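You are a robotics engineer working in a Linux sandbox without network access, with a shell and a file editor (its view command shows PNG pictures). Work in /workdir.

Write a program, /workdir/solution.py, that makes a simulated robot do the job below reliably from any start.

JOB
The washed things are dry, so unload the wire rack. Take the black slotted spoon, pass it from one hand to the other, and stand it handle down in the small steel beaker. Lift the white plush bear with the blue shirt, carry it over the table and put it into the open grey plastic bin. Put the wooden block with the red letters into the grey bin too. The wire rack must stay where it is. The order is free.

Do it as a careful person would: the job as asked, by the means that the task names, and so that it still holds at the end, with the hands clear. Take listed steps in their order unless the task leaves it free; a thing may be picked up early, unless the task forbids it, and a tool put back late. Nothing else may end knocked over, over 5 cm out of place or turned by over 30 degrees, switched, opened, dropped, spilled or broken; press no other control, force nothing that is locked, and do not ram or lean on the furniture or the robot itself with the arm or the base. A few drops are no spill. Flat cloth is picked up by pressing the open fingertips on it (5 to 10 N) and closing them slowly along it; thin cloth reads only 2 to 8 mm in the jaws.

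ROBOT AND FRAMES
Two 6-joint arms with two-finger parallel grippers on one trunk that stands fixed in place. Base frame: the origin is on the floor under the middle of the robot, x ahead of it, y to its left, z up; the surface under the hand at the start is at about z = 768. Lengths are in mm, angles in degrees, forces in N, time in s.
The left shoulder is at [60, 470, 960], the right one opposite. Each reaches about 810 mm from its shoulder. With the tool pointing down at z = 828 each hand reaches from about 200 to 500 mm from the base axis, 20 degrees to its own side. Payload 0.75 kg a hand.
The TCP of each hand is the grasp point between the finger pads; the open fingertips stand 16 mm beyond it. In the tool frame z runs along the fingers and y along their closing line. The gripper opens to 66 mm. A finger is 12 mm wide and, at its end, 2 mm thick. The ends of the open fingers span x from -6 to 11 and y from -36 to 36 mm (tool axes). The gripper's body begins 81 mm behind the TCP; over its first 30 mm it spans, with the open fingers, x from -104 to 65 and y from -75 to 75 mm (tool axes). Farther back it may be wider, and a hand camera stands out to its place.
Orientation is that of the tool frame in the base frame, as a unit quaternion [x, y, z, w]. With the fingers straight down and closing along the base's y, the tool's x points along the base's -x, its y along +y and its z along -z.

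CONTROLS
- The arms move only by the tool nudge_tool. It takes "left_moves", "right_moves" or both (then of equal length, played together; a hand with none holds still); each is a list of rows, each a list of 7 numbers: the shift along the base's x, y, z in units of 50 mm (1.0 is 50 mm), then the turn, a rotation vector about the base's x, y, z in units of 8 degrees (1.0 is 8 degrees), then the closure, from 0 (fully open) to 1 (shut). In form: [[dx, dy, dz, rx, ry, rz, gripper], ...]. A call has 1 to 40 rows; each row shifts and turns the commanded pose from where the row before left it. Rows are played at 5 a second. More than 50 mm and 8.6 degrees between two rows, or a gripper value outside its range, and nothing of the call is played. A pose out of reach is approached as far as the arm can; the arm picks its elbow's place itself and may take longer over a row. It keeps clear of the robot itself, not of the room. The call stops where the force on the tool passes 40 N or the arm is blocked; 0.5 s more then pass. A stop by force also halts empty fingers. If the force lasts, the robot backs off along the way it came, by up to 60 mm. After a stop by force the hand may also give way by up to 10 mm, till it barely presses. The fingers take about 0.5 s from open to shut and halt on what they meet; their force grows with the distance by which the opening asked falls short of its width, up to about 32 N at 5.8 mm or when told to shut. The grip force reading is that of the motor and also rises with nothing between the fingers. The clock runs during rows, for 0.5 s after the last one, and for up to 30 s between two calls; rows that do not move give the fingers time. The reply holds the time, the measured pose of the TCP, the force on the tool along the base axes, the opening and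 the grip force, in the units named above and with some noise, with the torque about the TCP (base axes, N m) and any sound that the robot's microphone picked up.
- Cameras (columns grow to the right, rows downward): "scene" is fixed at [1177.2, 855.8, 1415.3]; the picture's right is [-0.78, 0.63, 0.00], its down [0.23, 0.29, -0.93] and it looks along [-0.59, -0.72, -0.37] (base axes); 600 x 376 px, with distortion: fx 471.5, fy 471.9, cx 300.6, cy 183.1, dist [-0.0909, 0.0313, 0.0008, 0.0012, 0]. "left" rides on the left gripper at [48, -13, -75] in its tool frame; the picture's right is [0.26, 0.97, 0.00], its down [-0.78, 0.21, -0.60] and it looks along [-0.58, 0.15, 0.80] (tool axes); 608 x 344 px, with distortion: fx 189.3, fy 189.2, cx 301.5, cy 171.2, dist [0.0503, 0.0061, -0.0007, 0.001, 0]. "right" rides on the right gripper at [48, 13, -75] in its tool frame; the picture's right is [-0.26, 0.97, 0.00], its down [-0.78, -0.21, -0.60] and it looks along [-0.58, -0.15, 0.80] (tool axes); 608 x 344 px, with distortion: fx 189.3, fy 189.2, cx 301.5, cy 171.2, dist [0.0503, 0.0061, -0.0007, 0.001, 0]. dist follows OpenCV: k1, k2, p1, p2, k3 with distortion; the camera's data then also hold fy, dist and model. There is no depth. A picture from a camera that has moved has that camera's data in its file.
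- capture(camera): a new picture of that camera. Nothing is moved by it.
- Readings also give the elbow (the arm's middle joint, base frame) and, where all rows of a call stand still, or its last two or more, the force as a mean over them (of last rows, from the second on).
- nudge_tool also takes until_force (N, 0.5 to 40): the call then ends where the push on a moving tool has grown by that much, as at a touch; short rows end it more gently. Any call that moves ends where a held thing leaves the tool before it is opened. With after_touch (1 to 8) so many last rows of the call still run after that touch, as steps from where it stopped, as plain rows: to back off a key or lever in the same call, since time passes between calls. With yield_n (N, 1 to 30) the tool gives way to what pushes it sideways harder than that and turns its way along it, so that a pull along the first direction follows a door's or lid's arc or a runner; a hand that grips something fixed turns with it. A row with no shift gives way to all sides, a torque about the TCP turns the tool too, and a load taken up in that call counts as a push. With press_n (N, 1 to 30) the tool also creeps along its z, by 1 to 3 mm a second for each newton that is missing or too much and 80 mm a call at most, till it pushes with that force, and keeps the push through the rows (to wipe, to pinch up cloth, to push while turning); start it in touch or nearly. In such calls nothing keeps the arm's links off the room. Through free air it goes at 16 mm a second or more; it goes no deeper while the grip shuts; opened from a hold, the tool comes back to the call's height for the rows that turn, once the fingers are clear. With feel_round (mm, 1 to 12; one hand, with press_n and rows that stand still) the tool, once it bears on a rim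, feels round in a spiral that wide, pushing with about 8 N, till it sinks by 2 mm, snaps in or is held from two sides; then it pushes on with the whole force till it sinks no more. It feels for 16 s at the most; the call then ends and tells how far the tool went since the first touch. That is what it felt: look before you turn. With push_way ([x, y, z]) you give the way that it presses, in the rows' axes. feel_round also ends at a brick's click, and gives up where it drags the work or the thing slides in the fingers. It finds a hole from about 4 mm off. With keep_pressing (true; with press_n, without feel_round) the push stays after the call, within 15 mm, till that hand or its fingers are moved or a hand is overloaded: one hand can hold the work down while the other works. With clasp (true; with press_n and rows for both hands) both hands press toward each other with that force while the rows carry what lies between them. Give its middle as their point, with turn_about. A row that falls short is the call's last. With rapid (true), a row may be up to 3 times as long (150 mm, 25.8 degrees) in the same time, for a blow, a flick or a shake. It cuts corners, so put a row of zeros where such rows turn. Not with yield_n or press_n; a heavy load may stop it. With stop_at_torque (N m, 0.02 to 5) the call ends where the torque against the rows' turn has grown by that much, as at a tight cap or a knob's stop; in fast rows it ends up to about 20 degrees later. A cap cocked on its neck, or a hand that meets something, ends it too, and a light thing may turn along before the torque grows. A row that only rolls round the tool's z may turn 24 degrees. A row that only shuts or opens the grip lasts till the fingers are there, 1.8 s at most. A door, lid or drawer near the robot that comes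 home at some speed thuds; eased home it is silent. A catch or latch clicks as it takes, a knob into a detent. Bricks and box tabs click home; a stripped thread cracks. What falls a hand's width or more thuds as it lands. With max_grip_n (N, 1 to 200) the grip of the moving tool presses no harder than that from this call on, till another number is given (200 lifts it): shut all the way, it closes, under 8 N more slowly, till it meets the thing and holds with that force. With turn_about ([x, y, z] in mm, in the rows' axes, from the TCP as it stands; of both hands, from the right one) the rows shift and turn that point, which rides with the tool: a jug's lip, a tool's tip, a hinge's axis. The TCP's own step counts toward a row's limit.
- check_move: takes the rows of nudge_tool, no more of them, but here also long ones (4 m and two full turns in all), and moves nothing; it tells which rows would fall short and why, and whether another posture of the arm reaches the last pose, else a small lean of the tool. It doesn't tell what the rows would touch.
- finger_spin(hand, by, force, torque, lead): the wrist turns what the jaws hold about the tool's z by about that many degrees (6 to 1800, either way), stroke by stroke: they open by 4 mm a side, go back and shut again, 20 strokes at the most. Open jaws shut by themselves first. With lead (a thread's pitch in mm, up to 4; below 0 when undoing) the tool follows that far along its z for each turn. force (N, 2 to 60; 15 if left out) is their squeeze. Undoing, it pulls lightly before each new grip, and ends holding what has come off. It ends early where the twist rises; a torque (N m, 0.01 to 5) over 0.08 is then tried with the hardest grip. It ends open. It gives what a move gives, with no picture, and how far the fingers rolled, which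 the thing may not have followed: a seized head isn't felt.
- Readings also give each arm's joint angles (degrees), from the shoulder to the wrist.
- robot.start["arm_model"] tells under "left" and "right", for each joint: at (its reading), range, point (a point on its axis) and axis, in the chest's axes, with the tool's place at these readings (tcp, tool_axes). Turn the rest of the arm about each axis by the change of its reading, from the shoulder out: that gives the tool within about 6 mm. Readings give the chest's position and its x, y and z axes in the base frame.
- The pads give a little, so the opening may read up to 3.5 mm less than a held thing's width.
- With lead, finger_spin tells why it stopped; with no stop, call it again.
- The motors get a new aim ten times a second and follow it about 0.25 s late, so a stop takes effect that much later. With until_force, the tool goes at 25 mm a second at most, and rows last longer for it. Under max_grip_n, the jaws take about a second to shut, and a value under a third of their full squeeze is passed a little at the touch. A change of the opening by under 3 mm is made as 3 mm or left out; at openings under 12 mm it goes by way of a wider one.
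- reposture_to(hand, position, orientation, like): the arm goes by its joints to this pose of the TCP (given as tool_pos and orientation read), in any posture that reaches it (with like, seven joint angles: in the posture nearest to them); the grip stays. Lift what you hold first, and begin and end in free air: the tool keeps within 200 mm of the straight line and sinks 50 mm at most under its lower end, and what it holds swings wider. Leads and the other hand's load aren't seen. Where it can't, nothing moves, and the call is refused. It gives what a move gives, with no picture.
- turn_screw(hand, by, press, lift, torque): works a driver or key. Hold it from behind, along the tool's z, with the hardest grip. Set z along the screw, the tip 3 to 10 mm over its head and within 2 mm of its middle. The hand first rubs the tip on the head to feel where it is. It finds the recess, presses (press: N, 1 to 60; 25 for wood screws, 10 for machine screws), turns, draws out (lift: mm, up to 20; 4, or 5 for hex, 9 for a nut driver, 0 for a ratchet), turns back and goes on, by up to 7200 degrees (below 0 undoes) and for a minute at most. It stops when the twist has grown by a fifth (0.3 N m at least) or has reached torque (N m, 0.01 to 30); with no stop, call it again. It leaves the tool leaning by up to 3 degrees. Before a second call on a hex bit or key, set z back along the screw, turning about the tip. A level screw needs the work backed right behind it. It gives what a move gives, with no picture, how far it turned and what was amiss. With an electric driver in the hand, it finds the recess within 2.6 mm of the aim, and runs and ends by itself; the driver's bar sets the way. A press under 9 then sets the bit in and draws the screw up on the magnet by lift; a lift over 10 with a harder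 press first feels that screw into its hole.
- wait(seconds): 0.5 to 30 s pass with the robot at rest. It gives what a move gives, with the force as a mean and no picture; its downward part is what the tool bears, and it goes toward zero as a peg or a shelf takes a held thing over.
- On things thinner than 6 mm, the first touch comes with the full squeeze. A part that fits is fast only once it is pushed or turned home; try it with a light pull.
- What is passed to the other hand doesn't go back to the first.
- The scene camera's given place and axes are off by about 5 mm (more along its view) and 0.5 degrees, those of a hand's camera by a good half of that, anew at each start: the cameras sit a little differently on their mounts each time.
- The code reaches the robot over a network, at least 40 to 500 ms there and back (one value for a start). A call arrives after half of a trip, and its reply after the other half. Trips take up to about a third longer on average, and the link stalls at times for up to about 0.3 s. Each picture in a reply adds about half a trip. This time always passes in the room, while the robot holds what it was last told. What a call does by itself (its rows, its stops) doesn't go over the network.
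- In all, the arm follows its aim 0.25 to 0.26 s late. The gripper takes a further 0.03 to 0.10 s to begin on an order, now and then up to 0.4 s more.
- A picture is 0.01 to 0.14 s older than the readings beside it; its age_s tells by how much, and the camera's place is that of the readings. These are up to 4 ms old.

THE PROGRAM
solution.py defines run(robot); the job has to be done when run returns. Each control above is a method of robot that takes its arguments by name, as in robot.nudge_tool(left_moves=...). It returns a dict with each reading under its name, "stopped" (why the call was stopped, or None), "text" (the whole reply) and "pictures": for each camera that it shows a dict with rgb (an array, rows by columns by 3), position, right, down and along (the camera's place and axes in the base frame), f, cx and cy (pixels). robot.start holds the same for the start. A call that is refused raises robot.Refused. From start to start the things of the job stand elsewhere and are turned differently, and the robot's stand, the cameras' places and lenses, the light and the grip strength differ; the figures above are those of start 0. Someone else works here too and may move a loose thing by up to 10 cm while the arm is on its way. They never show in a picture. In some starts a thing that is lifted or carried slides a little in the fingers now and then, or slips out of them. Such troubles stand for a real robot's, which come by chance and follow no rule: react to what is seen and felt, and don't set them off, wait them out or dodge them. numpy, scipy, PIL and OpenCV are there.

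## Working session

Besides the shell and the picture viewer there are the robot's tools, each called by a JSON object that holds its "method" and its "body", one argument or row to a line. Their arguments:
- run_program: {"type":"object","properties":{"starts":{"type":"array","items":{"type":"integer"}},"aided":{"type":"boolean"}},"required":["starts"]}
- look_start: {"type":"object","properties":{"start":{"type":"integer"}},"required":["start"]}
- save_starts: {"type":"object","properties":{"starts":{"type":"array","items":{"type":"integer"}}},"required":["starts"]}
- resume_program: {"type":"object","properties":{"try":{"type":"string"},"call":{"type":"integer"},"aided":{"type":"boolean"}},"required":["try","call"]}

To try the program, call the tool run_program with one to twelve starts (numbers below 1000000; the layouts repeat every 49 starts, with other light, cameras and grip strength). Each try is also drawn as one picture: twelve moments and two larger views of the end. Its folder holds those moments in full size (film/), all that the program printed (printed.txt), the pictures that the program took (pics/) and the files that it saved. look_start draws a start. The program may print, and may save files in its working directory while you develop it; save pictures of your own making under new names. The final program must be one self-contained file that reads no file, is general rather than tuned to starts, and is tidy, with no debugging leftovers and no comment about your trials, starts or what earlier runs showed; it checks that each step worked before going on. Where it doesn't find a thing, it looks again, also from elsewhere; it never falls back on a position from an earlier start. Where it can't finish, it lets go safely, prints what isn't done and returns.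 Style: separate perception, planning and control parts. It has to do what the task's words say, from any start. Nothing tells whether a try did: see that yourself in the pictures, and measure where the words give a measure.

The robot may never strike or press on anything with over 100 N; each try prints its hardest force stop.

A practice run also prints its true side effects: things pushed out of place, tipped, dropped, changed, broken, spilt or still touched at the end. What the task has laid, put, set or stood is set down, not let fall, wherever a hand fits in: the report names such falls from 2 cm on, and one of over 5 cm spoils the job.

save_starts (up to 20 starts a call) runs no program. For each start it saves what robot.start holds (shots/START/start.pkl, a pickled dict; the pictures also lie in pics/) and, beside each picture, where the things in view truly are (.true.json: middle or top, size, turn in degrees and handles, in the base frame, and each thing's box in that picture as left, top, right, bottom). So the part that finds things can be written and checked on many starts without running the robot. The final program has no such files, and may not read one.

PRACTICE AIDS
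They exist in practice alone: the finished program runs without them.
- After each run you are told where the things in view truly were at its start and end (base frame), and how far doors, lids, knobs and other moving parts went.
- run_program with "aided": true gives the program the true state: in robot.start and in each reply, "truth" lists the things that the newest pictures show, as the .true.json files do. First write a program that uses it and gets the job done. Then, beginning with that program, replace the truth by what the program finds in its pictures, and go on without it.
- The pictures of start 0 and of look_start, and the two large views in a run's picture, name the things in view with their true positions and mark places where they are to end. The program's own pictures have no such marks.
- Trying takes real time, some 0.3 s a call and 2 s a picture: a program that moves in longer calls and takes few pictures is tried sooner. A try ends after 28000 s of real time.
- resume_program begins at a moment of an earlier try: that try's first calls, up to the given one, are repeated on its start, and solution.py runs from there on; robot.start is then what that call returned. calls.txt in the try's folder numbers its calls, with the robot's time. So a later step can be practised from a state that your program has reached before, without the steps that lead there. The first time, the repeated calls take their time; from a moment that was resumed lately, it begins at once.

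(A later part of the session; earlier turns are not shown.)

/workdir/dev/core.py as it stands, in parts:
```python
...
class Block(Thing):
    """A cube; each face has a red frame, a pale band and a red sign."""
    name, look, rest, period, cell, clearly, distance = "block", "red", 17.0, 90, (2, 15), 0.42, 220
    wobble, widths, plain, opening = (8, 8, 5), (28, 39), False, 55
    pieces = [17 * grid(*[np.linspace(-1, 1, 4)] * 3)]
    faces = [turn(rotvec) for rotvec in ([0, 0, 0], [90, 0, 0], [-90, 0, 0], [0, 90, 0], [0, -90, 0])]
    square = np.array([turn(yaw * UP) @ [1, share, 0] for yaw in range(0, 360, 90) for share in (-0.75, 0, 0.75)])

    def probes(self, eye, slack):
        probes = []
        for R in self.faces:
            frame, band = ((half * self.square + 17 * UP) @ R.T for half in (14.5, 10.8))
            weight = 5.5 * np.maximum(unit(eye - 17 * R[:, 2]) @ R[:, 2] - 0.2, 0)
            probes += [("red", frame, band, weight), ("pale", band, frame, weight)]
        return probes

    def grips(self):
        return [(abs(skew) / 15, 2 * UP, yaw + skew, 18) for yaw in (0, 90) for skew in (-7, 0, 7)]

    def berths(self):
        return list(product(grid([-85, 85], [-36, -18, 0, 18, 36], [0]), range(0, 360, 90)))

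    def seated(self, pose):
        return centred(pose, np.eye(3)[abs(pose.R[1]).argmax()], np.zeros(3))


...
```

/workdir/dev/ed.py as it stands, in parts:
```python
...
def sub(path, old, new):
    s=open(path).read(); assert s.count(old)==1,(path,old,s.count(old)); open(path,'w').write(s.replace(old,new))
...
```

```bash
cd /workdir && cat src/50_job.py; cat dev/logwrap.py; cat dev/build.sh; cat dev/ed.py
```

```text
# ---------------------------------------------------------------- the job

ATTEMPTS = 5
MOVED, STRAYED = 130, 330  # how far from its last place a thing is sought at first, and at most


class Job:
    """The right hand empties the rack; the left hand watches the bin for it and takes the spoon over."""

    def __init__(self, robot):
        self.body = Body(robot)
        self.places = self.body.places
        self.right, self.left = (self.body.hands[side] for side in SIDES)
        self.passed = False

    # ------------------------------------------------------------ finding things

    def find_landmark(self):
        body = self.body
        for camera in ("scene", "scene", *SIDES):
            if camera in SIDES:
                body.hands[camera].travel(body.hands[camera].plan.lookout(np.zeros(3)))
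            found = find_rack(body.look(camera), least=0.22)
            if found:
                body.rack, body.scene_pose = found[0], found[1] if camera == "scene" else None
                return
        raise Trouble("the rack is not to be seen")

    def get_bearings(self):
        """Calibrate both hands on the rack, and find all the things."""
        body = self.body
        views = [body.look(camera) for camera in ("scene", *SIDES)]
        self.park(self.left)
        views.append(body.look(self.left.side))
        views.append(self.view_from(self.right, body.rack.apply(RACK_POINTS * [1, 1, 0]), 400, BIN.leans))
        for thing in (BEAR, BLOCK, SPOON):
            seen = find(thing, views, body.rack.p, 220)
            DEBUG("hint", thing, seen)
            if seen.fits:
                self.places[thing] = seen.pose
            else:
                self.locate(self.right, thing, seen.pose)
        for hand, thing in ((self.right, BIN), (self.left, BEAKER)):
            beside = body.rack.shifted([0, np.sign(hand.plan.shoulder[1]) * 380, thing.rest])
            seen = find(thing, views, beside.p, STRAYED)
            DEBUG("hint", thing, seen)
            self.locate(hand, thing, seen.pose if seen.fits else beside)

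    def park(self, hand):
        """Take an empty hand out of the other's way."""
        pose = hand.plan.lookout(self.body.rack.p)
        if not hand.thing and not hand.near(pose, 40):
            hand.travel(pose)

    def view_from(self, hand, points, distance, leans, tried=(), room=NOTHING):
        """Move a hand to where its camera sees these points, and look. room is where the other hand is going to be."""
        body = self.body
        frame = body.view(hand.side, body.robot.start["pictures"][hand.side], own_only=True)
        obstacles, blockers = np.r_[body.obstacles(hand), room], room if len(room) else body.other(hand).skin
        wish = frame, points, distance, leans, obstacles, blockers, tried
        hand.travel(hand.plan.viewpoint(hand.pose, hand.bulk, body.cruise, *wish))
        return body.look(hand.side)

    def spot(self, thing, views, near, radius=MOVED):
        """Seek a thing in these views and note its place; False if it isn't surely seen."""
        seen = find(thing, views, near, radius)
        DEBUG("spot", thing, seen)
        if seen.sure:
            self.places[thing] = seen.pose
        return seen.sure

    def locate(self, hand, thing, place=None):
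        """Look at a thing's last place. If it isn't there, look by turns at the likest match and at unseen ground."""
        place = place or self.places.get(thing) or self.body.rack
        last, tried, sought, distance = at_height(place.p, TABLE), [], [], thing.distance
        ground = last + grid(*[np.arange(-STRAYED, STRAYED + 1, 30)] * 2, [0])
        unseen = sorted(ground[ground[:, 0] > TABLE_FRONT + 40], key=lambda point: norm(point - last))
        for attempt in range(8):
            view = self.view_from(hand, place.apply(thing.skin), distance, thing.leans, tried)
            if self.spot(thing, [view], place.p):
                return view
            tried.append(hand.pose)
            unseen = [point for point, seen in zip(unseen, view.sees(np.array(unseen))) if not seen] or [last]
            guess = find(thing, [view, self.body.look("scene")], last, STRAYED)
            DEBUG("hint", thing, guess)
            promising = guess.sure or (attempt % 2 == 0 and guess.contrast > thing.clearly / 2)
            if promising and sum(norm(guess.pose.p - other) < 50 for other in sought) < 2:
                place, distance = guess.pose, thing.distance
                sought.append(place.p)
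            else:
                place, distance = Pose(unseen[0] + thing.rest * UP), 400
        raise Trouble(f"the {thing.name} is not to be seen")

    def confirm(self, hand, thing, planned):
        """Look at a thing from close by. Gives its shift from the planned place, or None if the plan no longer holds."""
        place = self.places[thing]
        seen = follow(thing, [(self.body.look(hand.side), place)], Pose(), [2, 2, 4, 5, 5, 2])
        DEBUG("confirm", thing, seen, place)
        place = place @ seen.pose
        change = place.minus(planned)
        if not seen.fits or norm(change[3:]) > 15 or abs(change[2]) > 12:
            return None
        self.places[thing] = place
        return flat(change[3:])

    def stays(self, thing, views, seeker):
        """Tell if a thing still is at its place in these views. If it isn't, the seeker finds the new one."""
        last = self.places[thing]
        seen = find(thing, views, last.p, MOVED)
        DEBUG("hint", thing, seen)
        still = seen.contrast > thing.clearly / 3 and thing.apart(seen.pose, last) < 20
        if seen.sure:
            self.places[thing] = seen.pose
        elif not still:
            self.locate(seeker, thing)
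        return still

    def measure_held(self, hand, views, spread):
        """Find how the spoon lies in a hand."""
        sights, pivot = [(view, hand.pose) for view in views], hand.held.local(PAD) * [1, 0, 0]
        seen = follow(SPOON, sights, hand.held, spread, pivot)
        DEBUG("held", SPOON, seen, hand.pose, hand)
        if seen.contrast < 0.75:
            farther = follow(SPOON, sights, hand.held, 2.5 * np.array(spread), pivot)
            DEBUG("held", SPOON, farther, hand.pose, hand)
            if farther.shown > 0.5 and farther.contrast > seen.contrast + 0.05:
                seen = farther
        if not seen.fits:
            raise Trouble(f"the spoon is not to be seen in the {hand.side} hand")
        hand.held = seen.pose

    # ------------------------------------------------------------ taking and putting

    def pick(self, hand, thing, grips):
        """Take a thing from where it lies and lift it clear."""
        body = self.body
        self.park(body.other(hand))
        for _ in range(3):
            view = self.locate(hand, thing)
            for other, place in list(self.places.items()):
                if other is not thing and view.sees(place.apply(other.skin)).mean() > 0.8:
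                    self.spot(other, [view], place.p)
            place = self.places[thing]
            above, grip = hand.plan.grasp(thing, place, grips, body.obstacles(hand, but=[thing]))
            hand.travel(above)
            hand.settle(above, within=6, tries=1)
            shift = self.confirm(hand, thing, place)
            if shift is None:
                continue
            hand.creep(backed(grip, 55).shifted(shift), pace=STEADY)
            hand.settle(backed(grip, 55).shifted(shift), tries=2)
            shift = self.confirm(hand, thing, place)
            if shift is not None:
                break
            hand.go(above)
        else:
            raise Trouble(f"the {thing.name} doesn't stay in view")
        hand.opening = thing.opening
        short = hand.ease(grip.shifted(shift))
        DEBUG("eased", hand, grip.shifted(shift))
        if short > 12:
            raise Trouble(f"something keeps the {hand.side} hand from the {thing.name}")
        hand.take(thing, self.places[thing])
        DEBUG("took", hand)
        self.rise(hand)

    def rise(self, hand):
        """Bring a hand up to the cruising height, if it is below."""
        bulk = hand.bulk
        if bulk.lowest(hand.pose) < CRUISE - 30:
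            clear, top = hand.plan.lift(hand.pose, bulk, self.body.obstacles(hand))
            hand.go(clear, top, pace=SLOW)
            hand.settle(top, within=10, tries=1)

    def set_down(self, hand, above, down):
        """Lower a held thing till it rests, let it go, and draw the hand back."""
        thing = hand.thing
        short = hand.ease(down.shifted(-3 * UP), within=4)
        DEBUG("eased", hand, down)
        if short > 45:
            raise Trouble(f"something keeps the {thing.name} from coming down")
        self.places[thing] = hand.pose @ hand.held
        hand.release(thing.opening)
        hand.go(above, pace=STEADY)
        hand.release()

    def put_in_bin(self, hand):
        body, thing = self.body, hand.thing
        for attempt in range(4):
            box = self.places[BIN]
            berths = [(at_height(box.apply(spot), TABLE + BIN.floor), yaw_of(box.R[:, 0]) + yaw)
                      for spot, yaw in thing.berths()]
            wish = hand.pose, hand.bulk, thing, hand.held, berths, range(-32, 33, 8)
            try:
                above, down = hand.plan.drop_off(*wish, body.obstacles())
            except Trouble:
                above, down = hand.plan.drop_off(*wish, body.obstacles(but=[BEAR, BLOCK]))
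            hand.travel(above)
            hand.settle(above, within=6, tries=1)
            if attempt == 0:
                self.view_from(self.left, box.apply(BIN.skin), BIN.distance, (30, 45, 55))
            if self.stays(BIN, [body.look(camera) for camera in ("scene", *SIDES)], self.left):
                hand.creep(above.toward(down, 0.7), pace=STEADY)
                return self.set_down(hand, above, down)
        raise Trouble("the bin doesn't stay in view")

    def stow(self, thing):
        """Bring a thing from the rack into the bin, and see that it lies there."""
        hand = self.right
        if BIN not in self.places:
            self.locate(hand, BIN)
        if hand.thing is not thing:
            self.pick(hand, thing, thing.grips())
        self.put_in_bin(hand)
        self.locate(hand, thing)
        if not BIN.holds(self.places[BIN], self.places[thing].p):
            raise Trouble(f"the {thing.name} is not in the bin")

    # ------------------------------------------------------------ the spoon

    def pass_spoon(self):
        """Hold the spoon out by its handle, and take it by its head."""
        body, giver, taker = self.body, self.right, self.left
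        self.park(taker)
        offer, flip = taker.plan.handover(giver.plan, giver.held, body.obstacles())
        giver.travel(offer)
        taker.travel(taker.plan.receive(giver.pose @ giver.held, flip)[0])
        self.measure_held(giver, [body.look(side) for side in SIDES], [14, 10, 3, 6, 2, 4])
        spoon = giver.pose @ giver.held
        _, before, grip = taker.plan.receive(spoon, flip)
        try:
            taker.go(backed(grip, 110), before, pace=STEADY)
            taker.settle(before, tries=2)
            DEBUG("look", body, taker.side)
            short = taker.ease(grip, within=3)
            DEBUG("eased", taker, grip)
            DEBUG("look", body, taker.side)
            if short > 12:
                raise Trouble("something keeps the left hand from the spoon")
            taker.take(SPOON, spoon)
        except Trouble:
            taker.go(backed(grip, 110), pace=STEADY)
            raise
        DEBUG("took", taker)
        DEBUG("look", body, taker.side)
        self.passed = True
        giver.release()
        giver.go(backed(giver.pose, 110), pace=STEADY)
        taker.check_hold()
        self.measure_held(taker, [body.look(side) for side in SIDES], [6, 8, 8, 5, 4, 3])

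    def carrying(self, spoon):
        """The left hand's pose that gives the spoon this pose from the beaker's mouth."""
        return spoon.shifted(self.places[BEAKER].p) @ self.left.held.inv()

    def line_up(self):
        """Bring the spoon beside the beaker while the right hand watches. Gives the spoon's poses from there on."""
        body, hand, watcher = self.body, self.left, self.right
        if BEAKER not in self.places:
            self.locate(watcher, BEAKER)
        for _ in range(3):
            beaker = self.places[BEAKER]
            course = hand.plan.insertion(hand.pose, Bulk(hand.width), hand.held, beaker.p, body.obstacles())
            path = [self.carrying(spoon) for spoon in course]
            handles = [(pose @ hand.held).apply(SPOON.pieces[0][::3]) for pose in path[:2]]
            watched = np.concatenate([beaker.apply(BEAKER.skin[::5]), *handles])
            room = np.concatenate([pose.apply(Bulk(hand.width).skin) for pose in path[:3]])
            self.view_from(watcher, watched, 310, (15, 0, 30, 45), room=room)
            hand.travel(path[0])
            hand.settle(path[0], within=6, tries=1)
            views = [body.look(side) for side in SIDES]
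            if self.stays(BEAKER, views[:1], watcher):
                self.measure_held(hand, views, [4, 5, 8, 6, 3, 2])
                return course[1:]
        raise Trouble("the beaker doesn't stay in view")

    def hover(self, over):
        """Hold the spoon over the beaker till a new look at both shows them in line."""
        hand = self.left
        for _ in range(3):
            hand.settle(self.carrying(over))
            DEBUG("eased", hand, self.carrying(over))
            views = [self.body.look(side) for side in SIDES]
            if not self.stays(BEAKER, views[:1], self.right):
                break
            beaker = self.places[BEAKER].apply(BEAKER.skin[::5])
            self.measure_held(hand, [view.without(beaker) for view in views], [2, 2, 3, 3, 1, 1])
            if hand.near(self.carrying(over), 12):
                return
        raise Trouble("the spoon and the beaker don't stay in line")

    def lower(self, over, inside, bottom):
        """Feel the spoon down to the beaker's floor, and see that the beaker is still round it."""
        hand = self.left
        path = [self.carrying(spoon) for spoon in (over, inside, inside.toward(bottom, 0.5), bottom)]
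        for step, pose in enumerate(path[1:]):
            short = hand.ease(pose, within=5)
            DEBUG("eased", hand, pose)
            if short > 20:
                hand.creep(*path[step::-1])
                raise Trouble("something keeps the spoon out of the beaker")
        seen = find(BEAKER, [self.body.look(self.right.side)], self.places[BEAKER].p, MOVED)
        DEBUG("hint", BEAKER, seen)
        if seen.sure and BEAKER.apart(seen.pose, self.places[BEAKER]) > 30:
            hand.creep(*path[::-1])
            raise Trouble("the beaker has been moved")

    def stand_spoon(self):
        """Lower the spoon into the beaker, let it go there, and draw the hand back."""
        hand = self.left
        over, inside, bottom = self.line_up()
        try:
            self.hover(over)
            self.lower(over, inside, bottom)
        except Trouble:
            if hand.thing:
                raise
        self.places[SPOON] = bottom.shifted(self.places[BEAKER].p)
        hand.release()
        hand.go(backed(hand.pose, 60), pace=SLOW)
        hand.go(backed(hand.pose, 40))

    def spoon_stands(self):
        """Tell if two views show the spoon upright in the beaker; if need be, look from several sides."""
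        if tilt_of(self.places[SPOON].R[:, 0]) > 45:
            return False
        beaker, tried = self.places[BEAKER], []
        views = [self.body.look(camera) for camera in ("scene", *SIDES)]
        for _ in range(3):
            seen = find_standing(views, beaker)
            DEBUG("stands", SPOON, seen)
            DEBUG("second", seen.second)
            if seen.second > 0.7:
                return True
            tried.append(self.left.pose)
            views.append(self.view_from(self.left, beaker.apply(BEAKER.skin) + 100 * UP, 280, BEAKER.leans, tried))
        return find_standing(views, beaker).second > 0.7

    def move_spoon(self):
        if not self.passed:
            if not self.right.thing:
                self.pick(self.right, SPOON, SPOON.grips())
            self.pass_spoon()
        elif not self.left.thing:
            if self.spoon_stands():
                return
            self.pick(self.left, SPOON, SPOON.neck_grips())
        self.stand_spoon()
        if not self.spoon_stands():
            raise Trouble("the spoon doesn't stand in the beaker")

    # ------------------------------------------------------------ the whole

    def attempt(self, step, *arguments):
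        """Do a step, trying again after a trouble. True if it is done."""
        for _ in range(ATTEMPTS):
            try:
                self.recover()
                step(*arguments)
                return True
            except (Trouble, self.body.robot.Refused) as trouble:
                print("Trouble:", trouble)
        return False

    def recover(self):
        """Open the empty hands, and bring both up to where they move freely."""
        for hand in (self.left, self.right):
            if not hand.thing and hand.opening < OPENING:
                hand.release()
            if self.body.rack:
                self.rise(hand)

    def let_go(self):
        """Set down on the table whatever a hand still holds."""
        for hand in (self.left, self.right):
            if hand.thing:
                self.park(self.body.other(hand))
                spots = grid([400, 480, 560], np.sign(hand.plan.shoulder[1]) * np.arange(0, 500, 80), [TABLE])
                berths = list(product(spots, range(0, 360, 60)))
                above, down = hand.plan.drop_off(hand.pose, hand.bulk, hand.thing, hand.held, berths,
                                                 range(-60, 61, 30), self.body.obstacles(hand))
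                hand.travel(above)
                self.set_down(hand, above, down)

    def do(self):
        steps = {"bear into the bin": (self.stow, BEAR), "block into the bin": (self.stow, BLOCK),
                 "spoon into the beaker": (self.move_spoon,)}
        undone = list(steps)
        if self.attempt(self.find_landmark):
            self.attempt(self.get_bearings)
            for name, step in steps.items():
                if self.attempt(*step):
                    undone.remove(name)
                elif not self.attempt(self.let_go):
                    break
        print("Not done: " + ", ".join(undone) if undone else "All done.")


def run(robot):
    Job(robot).do()


# ---- development only: record the run
import pickle as _pickle, time as _time
np.set_printoptions(precision=1, suppress=True, linewidth=200)
VIEWS = []; EVENTS = []; _G = {}
_NAMES = {'beaker':'steel beaker','bin':'grey toy bin','block':'letter block','spoon':'slotted spoon','bear':'plush toy'}
def _truth(rep):
    for t in rep.get('truth') or []:
        if 'centre' in t and t['name'] in list(_NAMES.values()) + ['wire rack']:
            T = _G['T']; old = T.get(t['name'])
            b = _G.get('body'); heldn = [_NAMES[h.thing.name] for h in b.hands.values() if h.thing] if b else []
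            if old and np.abs(np.array(t['centre']) - old['centre']).max() > 2.5 and t['name'] not in heldn:
                print('    [%d] TRUTH %s' % (len(_G['rec'].log) - 1, t['name']), old['centre'], '->', t['centre'], t.get('yaw'), t.get('tilt'))
            T[t['name']] = t; _G['T0'].setdefault(t['name'], t)
def _true_pose(th):
    T = _G['T']; n = _NAMES[th.name]
    if n not in T or 'W' not in _G: return None
    t = T[n]; c = np.array(t['centre']); W = _G['W']
    if th is BEAR:
        k = np.array(t['corners']); ax = unit(flat(k[:2].mean(0) - k[2:].mean(0))); return W @ Pose(c + ax * 0, turn([0, 0, yaw_of(ax)]))
    if th is SPOON: return W @ Pose(c, turn([0, 0, t['yaw'] - 90]))
    if th is not BLOCK: c[2] = TABLE + th.rest
    return W @ Pose(c, turn([0, 0, t['yaw']]))
def DEBUG(what, *a):
    if 'rec' not in _G: return
    n = len(_G['rec'].log) - 1; b = _G['body']; tt = [r[2]['t'] for r in _G['rec'].log if 't' in r[2]][-1]
    if 'W' not in _G and b.rack is not None and 'wire rack' in _G['T0']:
        t = _G['T0']['wire rack']; _G['W'] = b.rack @ Pose(at_height(t['centre'], TABLE), turn([0, 0, t['yaw'] + 90])).inv()
    head = '  [%d %.0fs] %s' % (n, tt, what)
    if what == 'look' and isinstance(a[0], Body): a[0].look(a[1]); return
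    if what in ('hint', 'spot', 'confirm', 'held', 'stands'):
        th, seen = a[:2]; pose = a[2] @ seen.pose if len(a) > 2 else seen.pose; t = _true_pose(th); e = ''
        if t is not None:
            dy = yaw_of(pose.R[:, 0]) - yaw_of(t.R[:, 0]); dy = (dy + th.period / 2) % th.period - th.period / 2 if th.period else 0
            e = 'err %s' % np.r_[(pose.apply([4, 0, -2]) if th is SPOON else pose.p) - t.p, dy]
        if what == 'held': e += ' change %s tip %s tilt %.0f/%s' % (seen.pose.minus(a[3].held)[:3], seen.pose.apply(SPOON.end), tilt_of(pose.R[:, 0]), _G['T'].get('slotted spoon', {}).get('tilt'))
        print(head, th.name, 'c %.2f s %.2f v %.2f' % (seen.contrast, seen.shown, seen.in_view), 'sure' if seen.sure else 'fits' if seen.fits else 'NO', pose.p, e)
        EVENTS.append(dict(what=what, n=n, thing=th.name, pose=(pose.p, pose.R), view=len(VIEWS) - 1, true=None if t is None else (t.p, t.R)))
    elif what == 'eased': print(head, a[0].side, a[0].pose.minus(a[1]), 'F', np.array([r[2] for r in _G['rec'].log if 't' in r[2]][-1][a[0].side + '_wrist_force']))
    elif what == 'took': print(head, a[0].side, 'width', a[0].width, a[0].held.p)
    elif isinstance(a[0], Planner):
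        pl, cost, path, bulk, ob = a
        if what not in ('look', 'rise') or cost > 3:
            print(head, pl.side, 'cost %.1f gap %.0f' % (cost, min(bulk.gap(p, ob) for p in path)), pl.calibration.joints(pl.side, path[-1]).round().astype(int), 'z', (path[-1].R[:, 2] * 100).round().astype(int))
    else: print(head, *a)
class _Rec:
    def __init__(s, r):
        s._r = r; s.start = r.start; s.Refused = r.Refused; s.log = [('start', {}, dict(r.start))]
    def __getattr__(s, name):
        def call(**kw):
            rep = getattr(s._r, name)(**kw); s.log.append((name, kw, dict(rep))); _truth(rep); _snap(len(s.log) - 1)
            if rep.get('stopped'): print('    [%d] stopped:' % (len(s.log) - 1), rep['stopped'][:150])
            for l in rep.get('text', '').split('\n'):
                if ':' in l and l.split(':')[0].split('_')[0].split()[0] not in ('t', 'left', 'right', 'chest', 'stops', 'stopped') or (':' not in l and l not in ('taken', '')):
                    print('    [%d] text:' % (len(s.log) - 1), l[:200])
            return rep
        return call
_look = Body.look
def _look2(self, side, *a, **k):
    _G['body'] = self
    v = _look(self, side, *a, **k)
    VIEWS.append(dict(n=len(self.robot.log) - 1, side=side, pose=(v.pose.p, v.pose.R), fitted=getattr(v, 'fitted', None), rack=(self.rack.p, self.rack.R) if self.rack is not None else None,
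                      hands={h: (x.pose.p, x.pose.R, x.width) for h, x in self.hands.items()}, clear=np.packbits(v.clear > .5)))
    return v
Body.look = _look2
STATES = {}; RESUME = None
def _snap(n):
    j = _G.get('job')
    if not j or j.body.rack is None: return
    b = j.body; P = lambda p: None if p is None else (p.p, p.R)
    STATES[n] = dict(state=b.calibration.state, cov=b.calibration.covariance, rack=P(b.rack), scene=P(b.scene_pose), places={t.name: P(p) for t, p in b.places.items()},
                     hands={s: (P(h.aim), h.opening, h.thing and h.thing.name, P(h.held)) for s, h in b.hands.items()}, passed=j.passed)
def run(robot):
    rec = _Rec(robot); _G.clear(); _G.update(rec=rec, T={}, T0={}); VIEWS.clear(); EVENTS.clear(); STATES.clear(); t0 = _time.process_time()
    try:
        if RESUME:
            log, _, _, states = _pickle.load(open('/workdir/runs/%s/log.pkl' % RESUME[0], 'rb')); s = states[RESUME[1]]
            now = rec.start; rec.start = log[0][2]; rec.log[0] = ('start', {}, {**rec.start, **{k: v for k, v in now.items() if k != 'pictures'}})
            for entry in log[:RESUME[1] + 1]:
                for t in entry[2].get('truth') or []: _G['T'][t['name']] = t; _G['T0'].setdefault(t['name'], t)
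            job = _G['job'] = Job(rec); b = _G['body'] = job.body; P = lambda p: None if p is None else Pose(*p); TH = {t.name: t for t in (BEAKER, BIN, BLOCK, BEAR, SPOON)}
            b.note(now if 'left_width' in now else [e[2] for e in log[:RESUME[1] + 1] if 'left_width' in e[2]][-1])
            b.calibration.adopt(s['state']); b.calibration.covariance = s['cov']; b.rack, b.scene_pose = P(s['rack']), P(s['scene']); job.passed = s['passed']
            b.places.update({TH[n]: P(p) for n, p in s['places'].items()})
            for side, (aim, opening, thing, held) in s['hands'].items():
                h = b.hands[side]; h.aim, h.opening, h.thing, h.held = P(aim), opening, TH.get(thing), P(held)
            RESUME[2](job)
        else:
            _truth(robot.start); job = _G['job'] = Job(rec); job.do()
    finally:
        _pickle.dump((rec.log, VIEWS, EVENTS, STATES), open('log.pkl', 'wb'))
        print('cpu %.0f s' % (_time.process_time() - t0))
#!/bin/bash
# build.sh [extra files...] : joins src/*.py (and extras) into solution.py; with no extras the DEBUG lines are dropped
cd /workdir
if [ $# -eq 0 ]; then cat src/[0-9]*.py | grep -v '^ *DEBUG(' > solution.py; else cat src/[0-9]*.py "$@" > solution.py; fi
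(cat src/[0-9]*.py; echo; echo 'def DEBUG(*a): pass') > dev/core.py
T='/workdir/src/25_things.py'; P='/workdir/src/30_plan.py'; J='/workdir/src/50_job.py'; V='/workdir/src/20_view.py'; C='/workdir/src/40_control.py'; H='/workdir/src/00_head.py'; G='/workdir/src/10_geometry.py'; S='/workdir/src/15_shapes.py'
def sub(path, old, new):
    s=open(path).read(); assert s.count(old)==1,(path,old,s.count(old)); open(path,'w').write(s.replace(old,new))
def cut(path, first, after, new):
    s=open(path).read(); assert s.count(first)==1,(first,s.count(first)); a=s.index(first); b=s.index(after,a); open(path,'w').write(s[:a]+new+s[b:])
```

```bash
cd /workdir && python - <<'E'
import sys; sys.path.insert(0,'dev')
from ed import *
sub(T,"wobble, widths, plain, opening = (8, 8, 5)","wobble, widths, plain, opening = (5, 5, 3)")
E
dev/build.sh dev/logwrap.py && python -c "import solution"
```

```text
(no output)
```

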